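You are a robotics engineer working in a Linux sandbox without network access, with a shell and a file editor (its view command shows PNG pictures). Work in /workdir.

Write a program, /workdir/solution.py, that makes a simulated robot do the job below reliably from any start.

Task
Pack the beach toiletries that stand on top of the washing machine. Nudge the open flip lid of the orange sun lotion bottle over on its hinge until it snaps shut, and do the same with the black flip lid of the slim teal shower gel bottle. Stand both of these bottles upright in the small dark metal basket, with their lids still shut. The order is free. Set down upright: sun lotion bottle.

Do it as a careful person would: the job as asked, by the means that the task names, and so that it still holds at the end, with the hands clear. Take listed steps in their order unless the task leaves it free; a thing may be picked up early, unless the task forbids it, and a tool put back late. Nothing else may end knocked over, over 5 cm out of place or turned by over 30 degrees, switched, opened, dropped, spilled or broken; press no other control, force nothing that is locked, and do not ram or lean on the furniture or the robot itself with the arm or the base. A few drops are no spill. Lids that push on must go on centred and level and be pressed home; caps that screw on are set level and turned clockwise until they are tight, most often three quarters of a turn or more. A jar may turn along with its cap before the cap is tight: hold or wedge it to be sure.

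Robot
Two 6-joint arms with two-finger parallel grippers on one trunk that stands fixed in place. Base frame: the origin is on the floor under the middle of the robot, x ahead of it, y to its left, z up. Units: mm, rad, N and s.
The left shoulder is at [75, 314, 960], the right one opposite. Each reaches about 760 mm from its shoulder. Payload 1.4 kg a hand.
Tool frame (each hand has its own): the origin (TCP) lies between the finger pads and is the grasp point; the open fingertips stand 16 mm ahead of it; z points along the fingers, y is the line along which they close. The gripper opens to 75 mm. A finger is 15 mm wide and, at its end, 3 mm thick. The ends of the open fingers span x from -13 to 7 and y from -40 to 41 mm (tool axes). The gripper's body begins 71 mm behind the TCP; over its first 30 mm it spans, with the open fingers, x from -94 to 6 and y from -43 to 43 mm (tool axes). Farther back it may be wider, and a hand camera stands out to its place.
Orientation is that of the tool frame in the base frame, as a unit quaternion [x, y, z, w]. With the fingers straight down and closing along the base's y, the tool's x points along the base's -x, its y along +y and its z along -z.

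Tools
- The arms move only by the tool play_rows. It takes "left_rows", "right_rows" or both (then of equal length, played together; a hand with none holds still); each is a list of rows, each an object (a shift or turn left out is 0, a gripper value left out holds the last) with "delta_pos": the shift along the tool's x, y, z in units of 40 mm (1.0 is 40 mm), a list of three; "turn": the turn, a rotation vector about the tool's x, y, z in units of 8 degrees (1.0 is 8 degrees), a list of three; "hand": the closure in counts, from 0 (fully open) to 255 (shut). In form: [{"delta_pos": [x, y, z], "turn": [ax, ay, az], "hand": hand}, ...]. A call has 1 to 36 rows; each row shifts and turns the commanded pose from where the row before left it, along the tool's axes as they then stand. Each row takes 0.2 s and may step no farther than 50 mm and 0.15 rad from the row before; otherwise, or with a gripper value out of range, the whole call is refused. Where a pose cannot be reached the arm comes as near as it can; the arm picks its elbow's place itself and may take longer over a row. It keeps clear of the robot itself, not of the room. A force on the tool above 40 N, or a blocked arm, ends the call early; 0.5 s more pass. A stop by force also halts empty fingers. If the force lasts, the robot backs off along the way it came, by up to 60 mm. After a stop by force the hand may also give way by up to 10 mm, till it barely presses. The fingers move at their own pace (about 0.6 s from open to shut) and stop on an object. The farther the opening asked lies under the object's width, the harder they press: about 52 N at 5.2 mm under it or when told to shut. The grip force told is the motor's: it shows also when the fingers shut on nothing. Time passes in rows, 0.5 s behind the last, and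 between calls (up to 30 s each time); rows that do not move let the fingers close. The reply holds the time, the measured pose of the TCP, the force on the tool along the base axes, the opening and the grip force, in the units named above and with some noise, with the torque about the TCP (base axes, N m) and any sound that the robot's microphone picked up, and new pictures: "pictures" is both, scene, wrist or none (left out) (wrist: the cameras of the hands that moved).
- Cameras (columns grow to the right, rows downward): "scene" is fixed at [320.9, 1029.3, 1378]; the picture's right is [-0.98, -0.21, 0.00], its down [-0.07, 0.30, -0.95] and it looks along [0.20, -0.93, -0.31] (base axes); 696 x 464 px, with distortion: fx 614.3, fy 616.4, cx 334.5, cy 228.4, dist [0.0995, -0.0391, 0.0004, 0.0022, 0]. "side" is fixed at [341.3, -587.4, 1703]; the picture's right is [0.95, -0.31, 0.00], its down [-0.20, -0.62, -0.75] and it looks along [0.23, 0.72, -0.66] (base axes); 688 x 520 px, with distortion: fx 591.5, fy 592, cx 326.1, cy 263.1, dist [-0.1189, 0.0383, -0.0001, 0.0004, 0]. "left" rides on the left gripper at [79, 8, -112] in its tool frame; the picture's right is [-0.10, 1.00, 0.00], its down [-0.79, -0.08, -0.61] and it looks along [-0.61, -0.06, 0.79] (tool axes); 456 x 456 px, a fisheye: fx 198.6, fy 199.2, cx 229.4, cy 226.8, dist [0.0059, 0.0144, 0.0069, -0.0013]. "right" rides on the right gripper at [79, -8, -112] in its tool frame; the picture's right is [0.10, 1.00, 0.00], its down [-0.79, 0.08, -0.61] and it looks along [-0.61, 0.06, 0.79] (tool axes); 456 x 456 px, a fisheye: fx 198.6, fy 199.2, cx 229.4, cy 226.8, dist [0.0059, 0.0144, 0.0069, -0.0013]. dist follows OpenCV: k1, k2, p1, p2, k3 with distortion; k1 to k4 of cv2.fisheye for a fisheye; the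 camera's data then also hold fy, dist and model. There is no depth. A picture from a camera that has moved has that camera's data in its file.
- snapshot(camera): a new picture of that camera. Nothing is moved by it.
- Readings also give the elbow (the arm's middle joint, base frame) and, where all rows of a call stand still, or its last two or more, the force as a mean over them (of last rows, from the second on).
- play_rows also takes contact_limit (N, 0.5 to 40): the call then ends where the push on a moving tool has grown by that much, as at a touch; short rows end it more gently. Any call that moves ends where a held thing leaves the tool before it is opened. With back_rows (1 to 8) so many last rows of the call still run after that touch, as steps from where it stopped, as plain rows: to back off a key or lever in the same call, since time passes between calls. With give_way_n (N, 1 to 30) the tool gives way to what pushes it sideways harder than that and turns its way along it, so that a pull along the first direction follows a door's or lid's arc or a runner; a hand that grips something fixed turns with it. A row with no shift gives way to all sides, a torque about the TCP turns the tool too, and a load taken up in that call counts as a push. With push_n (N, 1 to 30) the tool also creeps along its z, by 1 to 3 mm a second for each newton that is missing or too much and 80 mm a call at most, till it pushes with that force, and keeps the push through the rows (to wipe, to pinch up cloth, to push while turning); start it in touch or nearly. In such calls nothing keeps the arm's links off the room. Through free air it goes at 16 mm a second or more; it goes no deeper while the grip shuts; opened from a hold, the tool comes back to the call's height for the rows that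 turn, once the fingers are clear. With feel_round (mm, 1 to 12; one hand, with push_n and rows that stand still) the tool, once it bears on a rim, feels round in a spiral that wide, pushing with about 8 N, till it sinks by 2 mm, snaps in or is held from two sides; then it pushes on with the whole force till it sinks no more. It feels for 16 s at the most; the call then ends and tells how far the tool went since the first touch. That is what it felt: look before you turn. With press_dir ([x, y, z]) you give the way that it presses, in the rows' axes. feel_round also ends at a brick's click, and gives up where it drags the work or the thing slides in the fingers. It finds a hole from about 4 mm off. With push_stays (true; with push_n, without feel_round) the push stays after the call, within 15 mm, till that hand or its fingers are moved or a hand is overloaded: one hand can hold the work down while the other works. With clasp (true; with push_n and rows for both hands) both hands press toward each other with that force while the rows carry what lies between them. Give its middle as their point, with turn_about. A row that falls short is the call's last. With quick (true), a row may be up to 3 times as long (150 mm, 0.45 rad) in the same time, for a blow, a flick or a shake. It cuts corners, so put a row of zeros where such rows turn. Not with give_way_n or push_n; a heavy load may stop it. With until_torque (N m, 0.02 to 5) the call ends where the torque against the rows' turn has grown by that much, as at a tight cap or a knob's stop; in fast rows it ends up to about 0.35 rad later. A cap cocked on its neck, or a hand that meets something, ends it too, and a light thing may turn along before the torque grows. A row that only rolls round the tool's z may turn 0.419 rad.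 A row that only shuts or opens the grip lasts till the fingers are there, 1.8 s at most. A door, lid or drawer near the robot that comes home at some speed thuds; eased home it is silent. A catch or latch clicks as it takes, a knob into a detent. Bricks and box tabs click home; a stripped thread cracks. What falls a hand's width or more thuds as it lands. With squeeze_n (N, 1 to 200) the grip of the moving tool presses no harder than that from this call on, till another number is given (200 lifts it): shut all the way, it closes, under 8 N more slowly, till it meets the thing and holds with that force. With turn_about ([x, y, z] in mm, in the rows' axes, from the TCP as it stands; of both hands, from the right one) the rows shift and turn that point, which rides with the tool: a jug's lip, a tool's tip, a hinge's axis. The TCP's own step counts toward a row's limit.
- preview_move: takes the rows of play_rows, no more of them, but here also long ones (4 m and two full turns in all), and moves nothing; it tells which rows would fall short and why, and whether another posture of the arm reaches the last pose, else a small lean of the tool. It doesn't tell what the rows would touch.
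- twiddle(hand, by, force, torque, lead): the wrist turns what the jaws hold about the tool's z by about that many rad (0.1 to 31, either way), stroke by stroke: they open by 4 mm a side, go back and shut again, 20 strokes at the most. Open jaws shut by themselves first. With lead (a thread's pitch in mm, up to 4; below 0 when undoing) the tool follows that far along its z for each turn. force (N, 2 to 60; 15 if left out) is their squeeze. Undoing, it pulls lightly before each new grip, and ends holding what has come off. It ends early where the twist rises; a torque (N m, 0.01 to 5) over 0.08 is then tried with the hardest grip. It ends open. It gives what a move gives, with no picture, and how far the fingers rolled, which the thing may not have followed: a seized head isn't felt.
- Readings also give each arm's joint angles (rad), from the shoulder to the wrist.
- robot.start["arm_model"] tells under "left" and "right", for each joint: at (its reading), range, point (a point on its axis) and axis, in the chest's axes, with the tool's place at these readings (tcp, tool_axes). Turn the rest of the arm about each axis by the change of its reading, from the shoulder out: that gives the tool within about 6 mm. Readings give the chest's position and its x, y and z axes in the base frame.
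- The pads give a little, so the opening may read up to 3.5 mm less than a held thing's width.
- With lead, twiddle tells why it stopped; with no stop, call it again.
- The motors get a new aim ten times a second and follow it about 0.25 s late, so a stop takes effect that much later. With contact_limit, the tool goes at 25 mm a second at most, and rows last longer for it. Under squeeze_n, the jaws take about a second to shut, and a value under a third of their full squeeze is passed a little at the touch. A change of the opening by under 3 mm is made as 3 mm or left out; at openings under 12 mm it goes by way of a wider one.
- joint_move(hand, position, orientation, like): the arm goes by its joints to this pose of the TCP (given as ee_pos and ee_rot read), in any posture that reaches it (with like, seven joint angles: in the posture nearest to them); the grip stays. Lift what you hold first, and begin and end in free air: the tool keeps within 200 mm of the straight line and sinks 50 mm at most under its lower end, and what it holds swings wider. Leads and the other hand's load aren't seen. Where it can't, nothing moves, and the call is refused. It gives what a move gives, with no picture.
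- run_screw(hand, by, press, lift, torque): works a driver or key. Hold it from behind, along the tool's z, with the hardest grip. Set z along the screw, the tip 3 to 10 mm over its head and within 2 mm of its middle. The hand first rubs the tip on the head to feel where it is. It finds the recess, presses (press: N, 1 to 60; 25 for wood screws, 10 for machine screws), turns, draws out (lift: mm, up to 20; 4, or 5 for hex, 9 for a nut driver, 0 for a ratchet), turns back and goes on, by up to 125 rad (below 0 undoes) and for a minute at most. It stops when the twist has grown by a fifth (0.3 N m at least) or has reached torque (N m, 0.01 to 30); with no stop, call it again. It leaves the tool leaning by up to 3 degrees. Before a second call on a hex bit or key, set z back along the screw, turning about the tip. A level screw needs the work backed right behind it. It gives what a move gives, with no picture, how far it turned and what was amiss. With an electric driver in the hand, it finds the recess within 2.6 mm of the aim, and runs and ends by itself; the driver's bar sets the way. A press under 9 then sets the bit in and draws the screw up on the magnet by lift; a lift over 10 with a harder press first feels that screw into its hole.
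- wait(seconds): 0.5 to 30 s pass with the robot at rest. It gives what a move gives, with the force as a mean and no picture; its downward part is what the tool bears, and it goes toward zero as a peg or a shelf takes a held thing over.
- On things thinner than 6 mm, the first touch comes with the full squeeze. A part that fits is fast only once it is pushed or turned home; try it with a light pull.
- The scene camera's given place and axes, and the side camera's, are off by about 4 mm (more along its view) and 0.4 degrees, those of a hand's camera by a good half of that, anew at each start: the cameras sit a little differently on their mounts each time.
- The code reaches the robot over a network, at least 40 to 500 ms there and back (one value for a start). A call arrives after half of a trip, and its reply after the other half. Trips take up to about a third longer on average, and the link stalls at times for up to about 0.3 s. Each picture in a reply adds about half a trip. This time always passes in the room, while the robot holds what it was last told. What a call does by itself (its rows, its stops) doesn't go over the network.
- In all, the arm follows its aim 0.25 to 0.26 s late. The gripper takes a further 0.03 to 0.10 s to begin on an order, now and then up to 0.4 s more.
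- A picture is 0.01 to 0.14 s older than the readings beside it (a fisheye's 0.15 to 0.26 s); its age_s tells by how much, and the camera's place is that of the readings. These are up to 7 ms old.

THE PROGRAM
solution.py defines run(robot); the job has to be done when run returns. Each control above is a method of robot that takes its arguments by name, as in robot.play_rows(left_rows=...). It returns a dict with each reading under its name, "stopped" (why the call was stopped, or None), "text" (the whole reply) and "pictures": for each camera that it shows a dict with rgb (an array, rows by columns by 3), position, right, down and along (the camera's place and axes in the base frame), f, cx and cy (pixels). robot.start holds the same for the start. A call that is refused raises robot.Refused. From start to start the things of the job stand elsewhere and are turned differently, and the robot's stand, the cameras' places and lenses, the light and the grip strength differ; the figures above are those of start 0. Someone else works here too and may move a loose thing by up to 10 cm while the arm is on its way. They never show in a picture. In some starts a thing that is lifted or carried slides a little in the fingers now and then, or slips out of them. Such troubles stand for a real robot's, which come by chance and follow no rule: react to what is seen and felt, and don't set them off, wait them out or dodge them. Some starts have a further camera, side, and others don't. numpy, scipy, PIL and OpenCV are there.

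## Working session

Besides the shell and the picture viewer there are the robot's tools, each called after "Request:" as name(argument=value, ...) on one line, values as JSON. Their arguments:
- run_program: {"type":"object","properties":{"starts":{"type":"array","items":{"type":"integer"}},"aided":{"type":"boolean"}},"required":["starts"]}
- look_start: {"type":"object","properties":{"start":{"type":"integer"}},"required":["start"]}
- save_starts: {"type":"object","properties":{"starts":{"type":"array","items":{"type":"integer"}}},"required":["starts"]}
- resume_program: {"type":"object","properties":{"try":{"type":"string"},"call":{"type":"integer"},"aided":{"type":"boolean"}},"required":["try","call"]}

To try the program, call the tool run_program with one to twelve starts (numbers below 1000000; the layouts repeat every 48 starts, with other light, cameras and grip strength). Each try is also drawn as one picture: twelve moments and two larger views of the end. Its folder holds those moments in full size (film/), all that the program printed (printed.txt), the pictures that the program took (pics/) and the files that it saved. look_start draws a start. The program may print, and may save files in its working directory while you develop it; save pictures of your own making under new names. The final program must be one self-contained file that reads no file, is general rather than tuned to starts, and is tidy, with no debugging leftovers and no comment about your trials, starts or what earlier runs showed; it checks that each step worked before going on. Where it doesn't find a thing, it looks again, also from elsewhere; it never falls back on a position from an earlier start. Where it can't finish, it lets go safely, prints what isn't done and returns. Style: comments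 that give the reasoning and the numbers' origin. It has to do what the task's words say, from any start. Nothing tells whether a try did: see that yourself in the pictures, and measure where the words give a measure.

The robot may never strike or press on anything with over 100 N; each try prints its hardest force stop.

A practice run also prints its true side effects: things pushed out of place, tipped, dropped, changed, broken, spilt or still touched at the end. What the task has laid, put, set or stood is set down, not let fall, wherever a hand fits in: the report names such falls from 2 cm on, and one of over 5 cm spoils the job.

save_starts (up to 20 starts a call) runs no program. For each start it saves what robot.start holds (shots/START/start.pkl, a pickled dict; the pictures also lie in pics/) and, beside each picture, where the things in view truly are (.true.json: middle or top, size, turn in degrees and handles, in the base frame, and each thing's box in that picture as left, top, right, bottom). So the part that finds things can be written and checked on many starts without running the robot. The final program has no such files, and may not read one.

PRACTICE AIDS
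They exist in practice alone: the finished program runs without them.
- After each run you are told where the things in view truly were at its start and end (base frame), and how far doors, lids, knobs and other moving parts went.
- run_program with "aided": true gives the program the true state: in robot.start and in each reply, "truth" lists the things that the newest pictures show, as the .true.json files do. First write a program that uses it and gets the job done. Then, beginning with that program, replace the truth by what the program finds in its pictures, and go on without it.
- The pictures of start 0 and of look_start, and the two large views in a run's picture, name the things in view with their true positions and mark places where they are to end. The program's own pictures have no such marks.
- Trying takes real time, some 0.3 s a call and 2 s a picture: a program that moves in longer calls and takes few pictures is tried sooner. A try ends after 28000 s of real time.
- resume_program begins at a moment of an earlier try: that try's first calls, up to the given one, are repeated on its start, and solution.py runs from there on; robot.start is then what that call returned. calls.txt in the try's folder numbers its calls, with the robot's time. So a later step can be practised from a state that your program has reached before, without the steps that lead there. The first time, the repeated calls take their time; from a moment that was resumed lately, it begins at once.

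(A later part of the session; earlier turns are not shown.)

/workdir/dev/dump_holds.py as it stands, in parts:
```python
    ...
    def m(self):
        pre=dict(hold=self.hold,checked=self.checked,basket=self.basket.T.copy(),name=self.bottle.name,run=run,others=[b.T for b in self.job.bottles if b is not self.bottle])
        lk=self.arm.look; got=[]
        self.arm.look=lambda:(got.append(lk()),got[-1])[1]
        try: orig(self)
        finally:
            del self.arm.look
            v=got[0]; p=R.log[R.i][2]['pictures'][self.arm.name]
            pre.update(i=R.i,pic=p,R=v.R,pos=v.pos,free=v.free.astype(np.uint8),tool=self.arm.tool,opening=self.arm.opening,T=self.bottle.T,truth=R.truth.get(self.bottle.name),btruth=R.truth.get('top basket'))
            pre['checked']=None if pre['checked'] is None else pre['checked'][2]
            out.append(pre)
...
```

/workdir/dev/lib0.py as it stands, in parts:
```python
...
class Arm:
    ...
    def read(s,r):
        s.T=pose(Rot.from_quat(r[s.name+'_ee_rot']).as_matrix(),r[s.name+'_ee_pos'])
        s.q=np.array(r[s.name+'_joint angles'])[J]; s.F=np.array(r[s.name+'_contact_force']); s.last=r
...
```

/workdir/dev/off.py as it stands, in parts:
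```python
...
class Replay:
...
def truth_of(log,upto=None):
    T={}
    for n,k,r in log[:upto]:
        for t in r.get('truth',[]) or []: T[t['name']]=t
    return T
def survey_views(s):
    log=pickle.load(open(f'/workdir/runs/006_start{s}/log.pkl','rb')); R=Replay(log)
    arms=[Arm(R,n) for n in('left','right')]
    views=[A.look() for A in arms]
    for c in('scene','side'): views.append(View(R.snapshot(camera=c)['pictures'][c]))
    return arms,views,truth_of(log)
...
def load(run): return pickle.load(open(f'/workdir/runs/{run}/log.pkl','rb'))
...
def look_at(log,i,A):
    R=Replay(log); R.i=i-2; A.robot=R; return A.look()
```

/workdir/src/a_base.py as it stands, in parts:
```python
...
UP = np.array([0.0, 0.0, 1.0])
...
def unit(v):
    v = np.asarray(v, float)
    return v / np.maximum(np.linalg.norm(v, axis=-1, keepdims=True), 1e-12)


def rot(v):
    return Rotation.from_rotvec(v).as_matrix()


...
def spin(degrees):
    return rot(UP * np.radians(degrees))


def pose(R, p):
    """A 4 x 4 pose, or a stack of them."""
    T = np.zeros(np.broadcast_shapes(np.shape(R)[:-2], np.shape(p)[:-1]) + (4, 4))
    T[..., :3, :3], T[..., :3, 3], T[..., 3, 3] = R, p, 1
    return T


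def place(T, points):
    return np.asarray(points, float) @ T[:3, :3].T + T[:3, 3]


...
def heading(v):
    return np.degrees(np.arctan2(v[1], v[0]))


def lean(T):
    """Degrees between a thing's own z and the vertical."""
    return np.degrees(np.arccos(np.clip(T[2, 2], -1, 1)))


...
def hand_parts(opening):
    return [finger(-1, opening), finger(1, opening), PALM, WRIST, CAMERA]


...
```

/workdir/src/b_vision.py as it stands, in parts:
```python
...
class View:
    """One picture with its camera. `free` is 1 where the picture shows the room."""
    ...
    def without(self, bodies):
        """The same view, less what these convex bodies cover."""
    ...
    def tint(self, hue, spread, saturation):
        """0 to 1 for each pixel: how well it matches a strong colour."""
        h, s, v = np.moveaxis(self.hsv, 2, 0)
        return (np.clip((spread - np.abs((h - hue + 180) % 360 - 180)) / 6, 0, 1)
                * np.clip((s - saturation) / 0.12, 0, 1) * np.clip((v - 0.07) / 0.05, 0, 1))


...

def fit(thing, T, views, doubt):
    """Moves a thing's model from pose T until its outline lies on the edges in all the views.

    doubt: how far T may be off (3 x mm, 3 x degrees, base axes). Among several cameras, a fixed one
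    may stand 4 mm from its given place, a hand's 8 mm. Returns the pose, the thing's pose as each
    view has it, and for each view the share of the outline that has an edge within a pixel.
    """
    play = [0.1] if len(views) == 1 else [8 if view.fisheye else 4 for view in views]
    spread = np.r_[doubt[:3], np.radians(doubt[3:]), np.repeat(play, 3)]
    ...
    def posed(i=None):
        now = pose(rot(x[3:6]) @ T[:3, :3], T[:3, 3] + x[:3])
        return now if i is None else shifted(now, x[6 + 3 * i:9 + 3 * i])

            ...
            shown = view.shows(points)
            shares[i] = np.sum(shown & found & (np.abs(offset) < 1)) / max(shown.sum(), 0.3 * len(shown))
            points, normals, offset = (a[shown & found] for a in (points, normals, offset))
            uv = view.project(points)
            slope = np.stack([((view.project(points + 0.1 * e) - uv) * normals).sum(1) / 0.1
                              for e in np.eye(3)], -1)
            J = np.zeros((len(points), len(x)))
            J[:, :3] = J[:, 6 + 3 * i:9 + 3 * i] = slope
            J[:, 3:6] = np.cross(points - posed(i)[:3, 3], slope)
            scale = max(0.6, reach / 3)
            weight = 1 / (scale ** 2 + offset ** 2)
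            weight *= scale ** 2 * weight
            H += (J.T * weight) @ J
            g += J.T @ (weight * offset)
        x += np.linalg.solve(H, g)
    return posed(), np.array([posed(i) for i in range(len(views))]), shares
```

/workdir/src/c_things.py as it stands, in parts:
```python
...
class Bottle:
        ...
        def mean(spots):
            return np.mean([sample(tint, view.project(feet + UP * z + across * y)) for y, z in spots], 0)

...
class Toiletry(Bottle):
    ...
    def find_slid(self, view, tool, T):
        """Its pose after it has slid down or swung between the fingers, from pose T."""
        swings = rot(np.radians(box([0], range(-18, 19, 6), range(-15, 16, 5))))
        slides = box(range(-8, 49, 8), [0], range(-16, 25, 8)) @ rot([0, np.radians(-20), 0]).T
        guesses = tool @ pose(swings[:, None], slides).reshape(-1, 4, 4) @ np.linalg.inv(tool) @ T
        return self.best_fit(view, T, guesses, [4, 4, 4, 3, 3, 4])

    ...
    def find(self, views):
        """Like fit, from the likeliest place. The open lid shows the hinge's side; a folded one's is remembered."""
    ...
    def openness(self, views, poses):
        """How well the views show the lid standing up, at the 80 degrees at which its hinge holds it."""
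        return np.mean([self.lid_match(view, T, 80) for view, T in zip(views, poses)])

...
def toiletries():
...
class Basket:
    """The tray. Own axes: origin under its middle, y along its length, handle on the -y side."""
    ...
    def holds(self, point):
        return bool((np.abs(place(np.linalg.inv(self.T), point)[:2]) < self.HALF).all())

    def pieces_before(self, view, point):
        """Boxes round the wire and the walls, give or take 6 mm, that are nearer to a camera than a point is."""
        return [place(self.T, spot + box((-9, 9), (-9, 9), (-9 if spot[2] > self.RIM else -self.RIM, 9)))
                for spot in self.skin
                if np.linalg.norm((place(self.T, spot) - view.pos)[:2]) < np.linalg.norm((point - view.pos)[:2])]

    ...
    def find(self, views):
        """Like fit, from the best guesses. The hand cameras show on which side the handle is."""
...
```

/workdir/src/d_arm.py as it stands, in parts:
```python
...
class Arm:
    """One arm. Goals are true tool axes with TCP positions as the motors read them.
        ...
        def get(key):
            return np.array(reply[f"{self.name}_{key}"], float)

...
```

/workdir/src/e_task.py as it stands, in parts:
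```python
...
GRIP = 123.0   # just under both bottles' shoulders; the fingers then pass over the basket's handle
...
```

View /workdir/dev/m1.png

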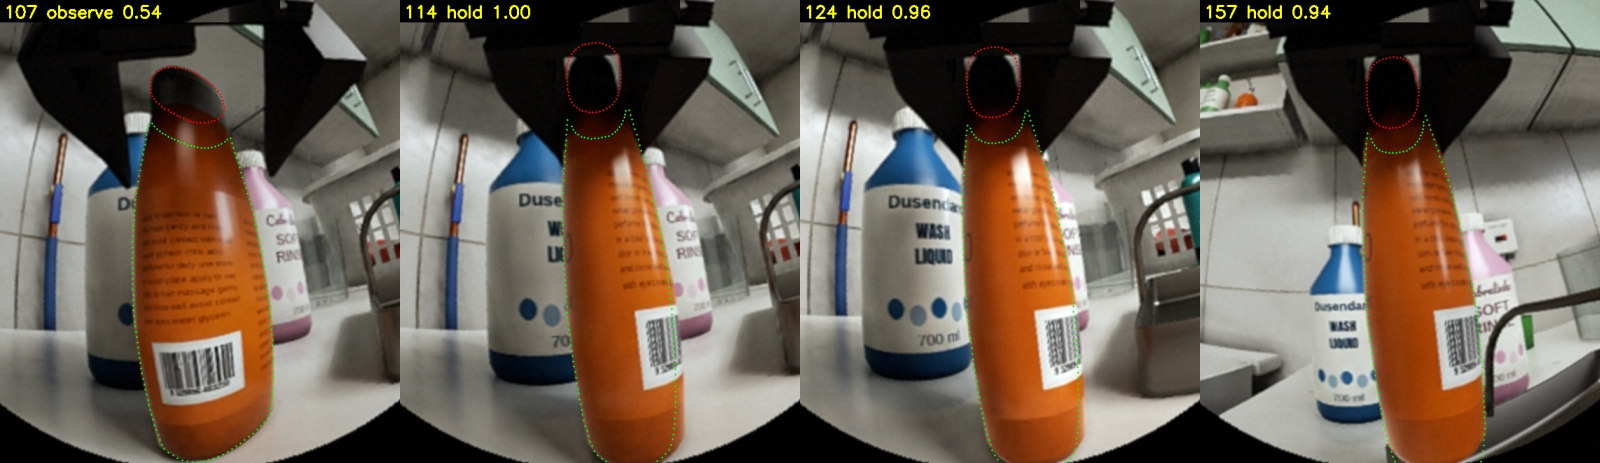

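```bash
cd /workdir; cp -r src src_029; cd dev; sed -i "s/btruth=R.truth.get('top basket'))/btruth=R.truth.get('top basket'),ltruth=R.truth.get({'u':'orange sun lotion bottle flip lid','h':'teal shower gel bottle flip lid'}[self.bottle.name[1]]))/" dump_holds.py
export OMP_NUM_THREADS=1 OPENBLAS_NUM_THREADS=1
(python3 dump_holds.py src_028 028_start{23,24,26,27,28,29} 027_start{14,15,16,17} > d1.out 2>&1;  python3 dump_holds.py src_029 029_start{3,49,51,56,59} >> d1.out 2>&1; python3 dump_holds.py src_025 025_start{1,8,11} >> d1.out 2>&1 ) &  (python3 dump_holds.py src_028 028_start{30,31,32,33,34,35} 027_start{19,20,21,22} > d2.out 2>&1; python3 dump_holds.py src_029 029_start{66,77,78,79,80} >> d2.out 2>&1; python3 dump_holds.py src_025 025_start{10,12,18} >> d2.out 2>&1); wait; cat d1.out d2.out | grep -v Setback | grep -c start; grep -i "error\|diverged" d1.out d2.out
```

```text
42
d1.out:029_start3 diverged at 148/327
d1.out:029_start49 diverged at 159/333
d1.out:029_start51 diverged at 155/329
d1.out:029_start56 diverged at 148/334
d1.out:029_start59 diverged at 147/325
d2.out:029_start66 diverged at 156/373
d2.out:029_start77 diverged at 144/316
d2.out:029_start78 diverged at 147/300
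d2.out:AttributeError: 'NoneType' object has no attribute 'without'
```

```bash
cd /workdir/dev; sed -i "s/try: orig(self)/try: return orig(self)/" dump_holds.py
export OMP_NUM_THREADS=1 OPENBLAS_NUM_THREADS=1
(python3 dump_holds.py src_029 029_start{3,49,51,56,59} > d1.out 2>&1 ) &  (python3 dump_holds.py src_029 029_start{66,77,78,79,80} > d2.out 2>&1); wait; grep -i "error\|diverged" d1.out d2.out
cd ..; python3 - <<'E'
def edit(p,*pairs):
    s=open(p).read()
    for a,b in pairs:
        assert s.count(a)==1,(p,a,s.count(a))
        s=s.replace(a,b)
    open(p,'w').write(s)
edit('src/b_vision.py',('def fit(thing, T, views, doubt):','def fit(thing, T, views, doubt, pivot=0.0):'),
('''        now = pose(rot(x[3:6]) @ T[:3, :3], T[:3, 3] + x[:3])
''','''        now = pose(rot(x[3:6]) @ T[:3, :3], T[:3, 3] + x[:3] + pivot * (T[:3, 2] - rot(x[3:6]) @ T[:3, 2]))
'''),
('np.cross(points - posed(i)[:3, 3], slope)','np.cross(points - place(posed(i), pivot * UP), slope)'))
E
cd dev; cat > b6.py <<'E'
from off import *
import glob
B={b.name:b for b in toiletries()}; K=Basket(); A=[]
V={'now':lambda b,T,v,n,s:fit(b,T,[v],[3,3,1.5,3,3,3])[0],
 'pivot':lambda b,T,v,n,s:fit(b,T,[v],[2,2,1,4,4,2],GRIP)[0],
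 'pivot.5':lambda b,T,v,n,s:fit(b,T,[v],[3,3,1,5,5,2] if n else [1,1,0.3,2,2,1],GRIP)[0],
 'twice':lambda b,T,v,n,s:fit(b,fit(b,T,[v],[3,3,1,5,5,2],GRIP)[0],[v],[2,2,0.5,3,3,2],GRIP)[0] if n else fit(b,T,[v],[1,1,0.3,2,2,1],GRIP)[0],
 'keep':lambda b,T,v,n,s:fit(b,fit(b,T,[v],[3,3,1,5,5,2],GRIP)[0],[v],[2,2,0.5,3,3,2],GRIP)[0] if n or s<0.88 else T}
for f in sorted(glob.glob('h2/02[789]*.pkl'))[int(sys.argv[1])::2]:
    D=pickle.load(open(f,'rb'))
    for d in D:
        b=B[d['name']]; v=View(d['pic']); v.R,v.pos=d['R'],d['pos']
        t=d['truth']
        if d['opening']<15: continue
        v=v.without(place(d['tool'],part) for part in hand_parts(d['opening'])[:4])
        if d['checked'] is None: prev=None; holds={k:d['hold'] for k in V}; e0=None
        K.T=d['basket']; T=d['tool']@holds['now']
        whole=v; v=v.without(K.pieces_before(v,T[:3,3]))
        colour=v.tint(*b.colour); before=colour if prev is None else prev
        colour=np.where(v.free>0,colour,before); same=np.minimum(colour,before).sum()/np.maximum(colour,before).sum()
        new=prev is None or abs(d['opening']-d['checked'])>0.5; prev=colour; row=[]
        axis=unit(np.array(d['ltruth']['centre'])-t['centre'])
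        dist=(np.abs(place(np.linalg.inv(K.T),T[:3,3])[:2])-K.HALF).max(); Tb=None
        if t['foot_top_z'][0]>875 and dist<60:
            w=whole.without([place(T,b.hull)]+[place(To,o.hull) for o,To in zip([o for o in B.values() if o is not b],d['others']) if To is not None])
            Tb=fit(K,K.T,[w],[5,5,8,0.3,0.3,2])[0]
        for k in V:
            T=d['tool']@holds[k]
            askew=(heading(T[:3,0])-heading(d['tool'][:3,2])+90)%180-90
            T=T@pose(spin(np.copysign(b.askew(GRIP,d['opening']+2),askew)-askew),[0,0,0])
            T=V[k](b,T,v,new,same) if same>0.68 else b.find_slid(v,d['tool'],T)
            holds[k]=np.linalg.inv(d['tool'])@T
            foot=np.array(t['centre'])-axis*b.height/2
            e=np.full(3,np.nan) if Tb is None else T[:3,3]-Tb[:3,3]-(foot-np.array(d['btruth']['top'])+[0,0,4])
            row.append([np.degrees(np.linalg.norm(T[:3,2]-axis)),*e])
        A.append((d['run'],d['i'],t['foot_top_z'][0],np.array(row)))
pickle.dump((list(V),A),open(f'b6_{sys.argv[1]}.pkl','wb'))
E
cat > b6s.py <<'E'
import numpy as np,pickle
P=[pickle.load(open(f'b6_{i}.pkl','rb')) for i in(0,1)]; names=P[0][0]; A=P[0][1]+P[1][1]; X=np.array([a[3] for a in A])
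for k,n in enumerate(names):
    t=X[:,k,0]; e=X[:,k,1:]; e=e[~np.isnan(e[:,0])]
    print(f'{n:8} tilt err mean {t.mean():.2f} p95 {np.percentile(t,95):.1f} max {t.max():.1f} | foot',len(e),e.mean(0).round(1),e.std(0).round(1),np.abs(e).max(0).round(0))
E
export OMP_NUM_THREADS=1 OPENBLAS_NUM_THREADS=1; python3 b6.py 0 & python3 b6.py 1; wait; python3 b6s.py
```

```text
now      tilt err mean 1.16 p95 3.0 max 9.6 | foot 261 [-1.4  0.2 -0.8] [3.1 2.7 2.6] [11. 11. 12.]
pivot    tilt err mean 1.21 p95 3.2 max 6.7 | foot 261 [-1.5  0.3 -0.6] [3.4 2.8 2.4] [11. 12.  9.]
pivot.5  tilt err mean 1.38 p95 4.1 max 7.4 | foot 261 [-1.6  0.3 -0.8] [3.5 3.1 2.5] [11. 14.  9.]
twice    tilt err mean 1.38 p95 4.3 max 10.0 | foot 261 [-1.6  0.3 -0.8] [3.5 3.1 2.5] [11. 14.  9.]
keep     tilt err mean 1.28 p95 3.9 max 8.7 | foot 261 [-1.2  0.1 -0.7] [3.2 2.8 2.5] [10. 12.  9.]
```

```bash
cd /workdir; cp src_029/b_vision.py src/b_vision.py; cd dev; python3 - <<'E'
import glob,collections
C=collections.Counter()
for d in sorted(glob.glob('/workdir/runs/02[5789]_*')):
    last=None; k=0
    for l in open(d+'/detail.txt'):
        w=l.split()
        if w[1]=='press' and w[2]!='plan': last=int(w[2])
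        if w[1:3]==['press','plan']: lever=float(w[4])
        if 'click' in l and w[1]=='**':
            C[(k,last)]+=1
            if last>=26: print(d[-11:],k,last,lever)
            k+=1
print(sorted(C.items()))
E
cat > b7.py <<'E'
from off import *
import glob
out=[]
for d in sorted(glob.glob('/workdir/runs/02[789]_*'))[int(sys.argv[1])::2]:
    run=d.split('/')[-1]; log=load(run); R=Replay(log); arms=[Arm(R,n) for n in('left','right')]
    idx=[i for i,(n,k,r) in enumerate(log) if n=='snapshot' and k['camera']=='scene' and log[i-1][1].get('camera')=='right' and log[i-3][1].get('camera')=='left']
    for i in (idx[0],idx[-1]):
        views=[look_at(log,i-3,arms[0]),look_at(log,i-1,arms[1]),View(log[i][2]['pictures']['scene']),View(log[i+1][2]['pictures']['side'])]
        t=truth_of(log,i+2); s=''
        for n in (4,3):
            K=Basket(); T,own,sh=K.find(views[:n]); tb=t['top basket']
            s+=f' | K{n} {np.linalg.norm(T[:2,3]-tb["top"][:2]):.0f} {abs((heading(T[:3,0])-tb["yaw"]+180)%360-180):.0f} {np.sort(sh)[-2:].mean():.2f}'
            for b in toiletries():
                T,own,sh=b.find(views[:n]); F=fit(b,T,views[:n],[3,3,3,5,5,3])[0]; tb=t[b.name]
                out.append((run,i==idx[0],n,b.name,np.linalg.norm(T[:2,3]-tb['centre'][:2]),abs((heading(T[:3,0])-tb['yaw']+180)%360-180),np.sort(sh)[-2:].mean(),sh[:2].max(),lean(F),b.openness(views[:n],own)))
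        out.append((run,s))
pickle.dump(out,open(f'b7_{sys.argv[1]}.pkl','wb'))
E
export OMP_NUM_THREADS=1 OPENBLAS_NUM_THREADS=1; python3 b7.py 0 & python3 b7.py 1; wait; python3 - <<'E'
import pickle,numpy as np
O=sum((pickle.load(open(f'/workdir/dev/b7_{i}.pkl','rb')) for i in(0,1)),[])
K=np.array([[float(x) for p in o[1].split('|')[1:] for x in p.split()[1:]] for o in O if len(o)==2]); print('basket max',K.max(0),'min',K.min(0))
for first in(True,False):
  for n in(4,3):
    for nm in('sun','sho'):
        a=np.array([o[4:] for o in O if len(o)>2 and o[1]==first and o[2]==n and o[3][:3]==nm])
        y=a[:,1] if first else np.minimum(a[:,1],180-a[:,1])
        print(first,n,nm,len(a),f'pos max {a[:,0].max():.0f} yaw max {y.max():.0f} share min {a[:,2].min():.2f} hand min {a[:,3].min():.2f} lean max {a[:,4].max():.1f} open {a[:,5].min():.2f}..{a[:,5].max():.2f}')
E
```

```text
/025_start1 0 32 105.33
027_start16 1 26 103.04
028_start24 0 26 125.41
028_start30 0 32 107.44
028_start34 0 26 189.0
/029_start3 0 26 104.79
029_start66 0 26 105.65
029_start78 0 26 107.37
[((0, 6), 7), ((0, 11), 7), ((0, 16), 8), ((0, 21), 7), ((0, 26), 5), ((0, 32), 2), ((1, 1), 1), ((1, 6), 7), ((1, 11), 10), ((1, 16), 11), ((1, 21), 6), ((1, 26), 1)]
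basket max [10.    1.    0.95 14.    1.    0.95] min [0.   0.   0.64 0.   0.   0.6 ]
True 4 sun 30 pos max 8 yaw max 4 share min 0.64 hand min 0.58 lean max 1.0 open 0.38..0.65
True 4 sho 30 pos max 10 yaw max 8 share min 0.56 hand min 0.46 lean max 0.8 open 0.43..0.84
True 3 sun 30 pos max 8 yaw max 5 share min 0.63 hand min 0.60 lean max 0.9 open 0.33..0.68
True 3 sho 30 pos max 12 yaw max 7 share min 0.51 hand min 0.49 lean max 3.4 open 0.30..0.82
False 4 sun 30 pos max 8 yaw max 13 share min 0.48 hand min 0.42 lean max 2.1 open 0.13..0.37
False 4 sho 30 pos max 10 yaw max 18 share min 0.41 hand min 0.40 lean max 1.1 open 0.14..0.34
False 3 sun 30 pos max 10 yaw max 10 share min 0.49 hand min 0.40 lean max 1.2 open 0.14..0.35
False 3 sho 30 pos max 13 yaw max 51 share min 0.37 hand min 0.41 lean max 1.7 open 0.12..0.31
```

```bash
cd /workdir; ls; wc -l src/*.py dev/rec.py dev/run1.py; cat mk.sh; cat src/a_base.py
```

```text
__pycache__
dev
mk.sh
pics
runs
shots
solution.py
src
src_024
src_025
src_028
src_029
src_old
start0
  118 src/a_base.py
  205 src/b_vision.py
  273 src/c_things.py
  144 src/d_arm.py
  330 src/e_task.py
  256 src/f_transfer.py
   29 dev/rec.py
   24 dev/run1.py
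 1379 total
#!/bin/sh
cd /workdir; cat src/[a-z]*.py dev/rec.py dev/run1.py > solution.py; python3 -m py_compile solution.py
import contextlib
import copy

import cv2
import numpy as np
from scipy.spatial import ConvexHull
from scipy.spatial.transform import Rotation

UP = np.array([0.0, 0.0, 1.0])
WORKTOP = 850.0   # standard appliance height; only the first guess, each close look measures it


class Setback(Exception):
    """A step did not work; the job is looked at afresh and the step is tried again."""


# ------------------------------------------------------------------ geometry

def unit(v):
    v = np.asarray(v, float)
    return v / np.maximum(np.linalg.norm(v, axis=-1, keepdims=True), 1e-12)


def rot(v):
    return Rotation.from_rotvec(v).as_matrix()


def rotvec(R):
    return Rotation.from_matrix(R).as_rotvec()


def spin(degrees):
    return rot(UP * np.radians(degrees))


def pose(R, p):
    """A 4 x 4 pose, or a stack of them."""
    T = np.zeros(np.broadcast_shapes(np.shape(R)[:-2], np.shape(p)[:-1]) + (4, 4))
    T[..., :3, :3], T[..., :3, 3], T[..., 3, 3] = R, p, 1
    return T


def place(T, points):
    return np.asarray(points, float) @ T[:3, :3].T + T[:3, 3]


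def shifted(T, by):
    return pose(T[..., :3, :3], T[..., :3, 3] + by)


def between(a, b, shares):
    """Poses on the straight way from a to b."""
    turn = rotvec(a[:3, :3].T @ b[:3, :3])
    shares = np.asarray(shares, float)[..., None]
    return pose(a[:3, :3] @ rot(shares * turn), a[:3, 3] + shares * (b[:3, 3] - a[:3, 3]))


def distance(a, b):
    """From pose to pose in mm, where a radian counts like 300 mm."""
    return max(np.linalg.norm(a[:3, 3] - b[:3, 3]), 300 * np.linalg.norm(rotvec(a[:3, :3].T @ b[:3, :3])))


def line(poses, pace):
    """Poses at most pace mm apart, from behind the first one through all the others."""
    counts = [1 + int(distance(a, b) / pace) for a, b in zip(poses, poses[1:])]
    return np.vstack([between(a, b, np.arange(1, n + 1) / n) for a, b, n in zip(poses, poses[1:], counts)])


def heading(v):
    return np.degrees(np.arctan2(v[1], v[0]))


def lean(T):
    """Degrees between a thing's own z and the vertical."""
    return np.degrees(np.arccos(np.clip(T[2, 2], -1, 1)))


def aim(yaw, pitch, roll=0.0):
    """Tool axes with the fingers heading for yaw, pitch degrees under level, the camera below."""
    fingers_down = np.diag([-1.0, 1.0, -1.0])
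    return spin(yaw) @ rot([0, np.radians(pitch - 90), 0]) @ fingers_down @ spin(roll)


def oval(a, b, z, power=2.4, n=48):
    """A level superellipse; 2.4 is the squareness of the bottles' sections."""
    t = (np.arange(n) + 0.5) * 2 * np.pi / n
    x, y = (np.sign(c) * np.abs(c) ** (2 / power) for c in (np.cos(t), np.sin(t)))
    return np.stack([a * x, b * y, np.full(n, z)], -1)


def box(xs, ys, zs):
    return np.array([[x, y, z] for x in xs for y in ys for z in zs], float)


def finger(side, opening):
    """Corners of one finger in tool axes: a triangular plate, 3 mm thick at its end, 24 at its root."""
    outline = [(7, 16, 3), (-11, 16, 3), (7, -55, 24), (-94, -55, 24), (7, -68, 24), (-94, -68, 24)]
    return np.array([[x, side * (opening / 2 + y), z] for x, z, thick in outline for y in (0, thick)])


PALM = box((-94, 7), (-43, 43), (-66, -101))
WRIST = box((-74, -14), (-30, 30), (-101, -200))
CAMERA = box((-14, 93), (-20, 20), (-98, -128))   # with its stalk


def hand_parts(opening):
    return [finger(-1, opening), finger(1, opening), PALM, WRIST, CAMERA]


def gaps(goals, parts, points):
    """For each tool pose, how far the points stay from the convex parts (tool axes), at the least."""
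    least = np.full(len(goals), np.inf)
    for part in parts:
        faces = np.unique(ConvexHull(part).equations.round(5), axis=0)
        normals = np.float32(faces[:, :3] @ np.swapaxes(goals[:, :3, :3], 1, 2))
        offsets = np.float32(faces[:, 3:] - normals @ goals[:, :3, 3:])
        least = np.minimum(least, (normals @ np.float32(points.T) + offsets).max(1).min(1))
    return least
```

```bash
cd /workdir; cat src/b_vision.py
```

```text
# ------------------------------------------------------------------ pictures

def sample(image, uv):
    """Bilinear samples of an image at any array of pixel positions; 0 outside it."""
    points = np.asarray(uv, np.float32).reshape(-1, 2)
    padded = np.vstack([points, np.zeros((-len(points) % 512, 2), np.float32)])
    values = cv2.remap(image, padded.reshape(-1, 512, 2), None, cv2.INTER_LINEAR)
    values = values.reshape(len(padded), *image.shape[2:])[:len(points)]
    return values.reshape(np.shape(uv)[:-1] + image.shape[2:])


class View:
    """One picture with its camera. `free` is 1 where the picture shows the room."""

    def __init__(self, picture):
        self.rgb = np.ascontiguousarray(picture["rgb"]).astype(np.uint8)
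        self.colour = self.rgb.astype(np.float32)
        self.grey = self.colour.mean(2)
        self.hsv = cv2.cvtColor(cv2.GaussianBlur(self.colour, (0, 0), 0.8) / 255, cv2.COLOR_RGB2HSV)
        self.pos = np.array(picture["position"], float)
        u, _, vt = np.linalg.svd(np.array([picture[k] for k in ("right", "down", "along")], float).T)
        self.R = u @ vt
        self.f = np.array([picture["f"], picture.get("fy", picture["f"])], float)
        self.c = np.array([picture["cx"], picture["cy"]], float)
        self.dist = np.r_[picture.get("dist", []), np.zeros(5)][:5]
        self.fisheye = picture.get("model") == "fisheye"
        self.free = np.zeros(self.grey.shape, np.float32)
        self.free[3:-3, 3:-3] = 1
        if self.fisheye:
            rows, columns = np.indices(self.grey.shape)
            self.free *= np.hypot(columns - self.c[0], rows - self.c[1]) < min(self.grey.shape) / 2 - 6

    def pixels(self, q):
        """Pixels of points given in the camera's own axes (OpenCV's two lens models)."""
        k = self.dist
        if self.fisheye:
            r = np.hypot(q[..., 0], q[..., 1]) + 1e-9
            t = np.minimum(np.arctan2(r, q[..., 2]), 1.9)
            t = t * np.polyval([k[3], k[2], k[1], k[0], 1], t * t)
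            return self.c + self.f * q[..., :2] * (t / r)[..., None]
        x, y = (np.clip(q[..., i] / np.maximum(q[..., 2], 1e-6), -1.1, 1.1) for i in (0, 1))
        r2 = x * x + y * y
        g = np.polyval([k[4], k[1], k[0], 1], r2)
        return self.c + self.f * np.stack([x * g + 2 * k[2] * x * y + k[3] * (r2 + 2 * x * x),
                                           y * g + 2 * k[3] * x * y + k[2] * (r2 + 2 * y * y)], -1)

    def project(self, points):
        return self.pixels((np.asarray(points, float) - self.pos) @ self.R)

    def flat(self, points, corners):
        """Points in mm as an ideal camera here would see them; aimed at a body's nearest corner, it sees all of it."""
        ahead = corners[np.linalg.norm(corners - self.pos, axis=1).argmin()] - self.pos
        w, d = unit(ahead), points - self.pos
        a = unit(np.cross(w, self.R[:, 1]))
        scale = np.linalg.norm(ahead) / np.maximum(d @ w, 1)
        return (np.stack([d @ a, d @ np.cross(w, a)], -1) * scale[:, None]).astype(np.float32)

    def outline(self, corners):
        """Points in space along the outline of a convex body, and their outward normals in pixels."""
        a = corners[cv2.convexHull(self.flat(corners, corners), returnPoints=False)[:, 0]]
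        b = np.roll(a, -1, 0)
        run = np.r_[0, np.cumsum(np.linalg.norm(self.project(b) - self.project(a), axis=1) + 1e-6)]
        count = int(np.clip(run[-1] / 2.5, 24, 160))
        at = (np.arange(count) + 0.5) * run[-1] / count
        k = np.searchsorted(run, at) - 1
        points = a[k] + (b - a)[k] * ((at - run[k]) / np.diff(run)[k])[:, None]
        uv = self.project(points)
        normals = unit(self.project(points + 0.2 * unit(b - a)[k]) - uv) @ [[0, -1], [1, 0]]
        return points, normals * np.sign(np.sum(normals * (uv - uv.mean(0))))

    def depth_in(self, points, corners):
        """How many mm the points lie inside the outline of a convex body (below 0: outside)."""
        hull = cv2.convexHull(self.flat(corners, corners))[:, 0]
        outward = unit(np.roll(hull, -1, 0) - hull) @ [[0, -1], [1, 0]]
        return -((self.flat(points, corners)[:, None] - hull) * outward).sum(-1).max(1)

    def without(self, bodies):
        """The same view, less what these convex bodies cover."""
        view = copy.copy(self)
        view.free = self.free.copy()
        for corners in bodies:
            polygon = np.round(self.project(self.outline(corners)[0])).astype(np.int32)
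            cv2.fillPoly(view.free, [polygon], 0)
            cv2.polylines(view.free, [polygon], True, 0, 5)
        return view

    def shows(self, points):
        return sample(self.free, self.project(points)) > 0.9

    def tint(self, hue, spread, saturation):
        """0 to 1 for each pixel: how well it matches a strong colour."""
        h, s, v = np.moveaxis(self.hsv, 2, 0)
        return (np.clip((spread - np.abs((h - hue + 180) % 360 - 180)) / 6, 0, 1)
                * np.clip((s - saturation) / 0.12, 0, 1) * np.clip((v - 0.07) / 0.05, 0, 1))


def seek_edges(view, image, points, normals, reach):
    """Along each normal, within reach pixels: where the image falls most steeply, and by how much.

    Of a colour image any change counts. Nearer edges are preferred.
    """
    step = max(0.5, reach / 8)
    s = np.arange(-np.ceil(reach / step) - 2, np.ceil(reach / step) + 3) * step
    line = view.project(points)[:, None] + s[:, None] * normals[:, None]
    along = (normals @ [[0, -1], [1, 0]])[:, None]
    profile = np.mean([sample(image, line + o * along) for o in (-0.8, 0, 0.8)], 0)
    fall, s = profile[:, :-4] - profile[:, 4:], s[2:-2]
    if fall.ndim == 3:
        fall = np.linalg.norm(fall, axis=-1)
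    k = np.clip((fall * np.exp(-0.5 * (s / reach) ** 2)).argmax(1), 1, len(s) - 2)
    a, b, c = (fall[np.arange(len(k)), k + i] for i in (-1, 0, 1))
    offset = s[k] + step / 2 * np.clip((a - c) / np.minimum(a - 2 * b + c, -1e-6), -1, 1)
    return offset, b * ((b >= a) & (b >= c))


def straight_lines(view):
    """The two end rays of each straight line in a fisheye picture, found in five unbent cut-outs."""
    f, half = 260.0, 200
    rows, columns = np.mgrid[-half:half + 1, -half:half + 1]
    grid = np.stack([columns / f, rows / f, np.ones(rows.shape)], -1)
    detector = cv2.createLineSegmentDetector(cv2.LSD_REFINE_STD, 0.8, 0.6, 1.0)
    ends = [np.zeros((0, 2, 3))]
    for turn in ((0, 0, 0), (0.5, 0.6, 0), (0.5, -0.6, 0), (-0.5, 0.65, 0), (-0.5, -0.65, 0)):
        uv = view.pixels(grid @ rot(turn).T).astype(np.float32)
        found = detector.detect(cv2.remap(view.grey.astype(np.uint8), uv, None, cv2.INTER_CUBIC))[0]
        if found is not None:
            xy = (found.reshape(-1, 2, 2) - half) / f
            ends.append(unit(np.dstack([xy, np.ones((len(xy), 2))])) @ rot(turn).T)
    a, b = np.moveaxis(np.vstack(ends), 1, 0)
    keep = np.linalg.norm(a - b, axis=1) > 0.07
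    for t in (0.1, 0.5, 0.9):
        keep &= sample(view.free, view.pixels(a + t * (b - a))) > 0.5
    return a[keep], b[keep]


def true_axes(view, guesses):
    """A hand camera's true axes, from guesses that may be off by 0.1 rad.

    Tile joints, cupboards and machines run along the base axes, so the camera is turned until
    the planes through their lines hold those axes. Other lines lose their weight as the
    tolerance narrows. The result that most lines agree with wins.
    """
    a, b = straight_lines(view)
    length, normal, middle = np.linalg.norm(a - b, axis=1), unit(np.cross(a, b)), unit(a + b)
    noise = 0.002 + 0.0012 / length   # each end is good to about a quarter of a pixel
    each, results = np.arange(len(a)), []
    for guess in guesses:
        R = guess
        for slack in np.r_[np.geomspace(0.1, 0.006, 10), np.zeros(4)]:
            lever = np.sqrt(np.maximum(1 - (middle @ R.T) ** 2, 0.05))
            miss = normal @ R.T / lever
            axis = np.abs(miss).argmin(1)
            miss = miss[each, axis]
            J = np.cross(normal @ R.T, np.eye(3)[axis]) / lever[each, axis, None]
            variance = noise ** 2 + slack ** 2
            agreement = 1 / (1 + miss ** 2 / (2 * variance)) ** 2
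            weight = agreement * (length / 0.15 if slack else 1) / variance
            H = (J.T * weight) @ J + np.eye(3) / 0.1 ** 2
            R = rot(-np.linalg.solve(H, J.T @ (weight * miss) + rotvec(R @ guess.T) / 0.1 ** 2)) @ R
        results.append((agreement @ length, R))
    return max(results, key=lambda result: result[0])[1]


def fit(thing, T, views, doubt):
    """Moves a thing's model from pose T until its outline lies on the edges in all the views.

    doubt: how far T may be off (3 x mm, 3 x degrees, base axes). Among several cameras, a fixed one
    may stand 4 mm from its given place, a hand's 8 mm. Returns the pose, the thing's pose as each
    view has it, and for each view the share of the outline that has an edge within a pixel.
    """
    play = [0.1] if len(views) == 1 else [8 if view.fisheye else 4 for view in views]
    spread = np.r_[doubt[:3], np.radians(doubt[3:]), np.repeat(play, 3)]
    x, shares = np.zeros(len(spread)), np.zeros(len(views))

    def posed(i=None):
        now = pose(rot(x[3:6]) @ T[:3, :3], T[:3, 3] + x[:3])
        return now if i is None else shifted(now, x[6 + 3 * i:9 + 3 * i])

    # Edges are sought first as far off as the doubt allows, at last within 2 pixels.
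    widest = [max(12, 1.5 * max(doubt[:3]) * view.f[0] / np.linalg.norm(T[:3, 3] + 90 * T[:3, 2] - view.pos))
              for view in views]
    for stage in (1, 0.85, 0.7, 0.55, 0.4, 0.2, 0, 0, 0):
        H = np.diag(1 / spread ** 2)
        g = -H @ x
        for i, view in enumerate(views):
            reach = 2 * (widest[i] / 2) ** stage
            points, normals, offset, found = thing.edges(view, posed(i), reach)
            shown = view.shows(points)
            shares[i] = np.sum(shown & found & (np.abs(offset) < 1)) / max(shown.sum(), 0.3 * len(shown))
            points, normals, offset = (a[shown & found] for a in (points, normals, offset))
            uv = view.project(points)
            slope = np.stack([((view.project(points + 0.1 * e) - uv) * normals).sum(1) / 0.1
                              for e in np.eye(3)], -1)
            J = np.zeros((len(points), len(x)))
            J[:, :3] = J[:, 6 + 3 * i:9 + 3 * i] = slope
            J[:, 3:6] = np.cross(points - posed(i)[:3, 3], slope)
            scale = max(0.6, reach / 3)
            weight = 1 / (scale ** 2 + offset ** 2)
            weight *= scale ** 2 * weight
            H += (J.T * weight) @ J
            g += J.T @ (weight * offset)
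        x += np.linalg.solve(H, g)
    return posed(), np.array([posed(i) for i in range(len(views))]), shares
```

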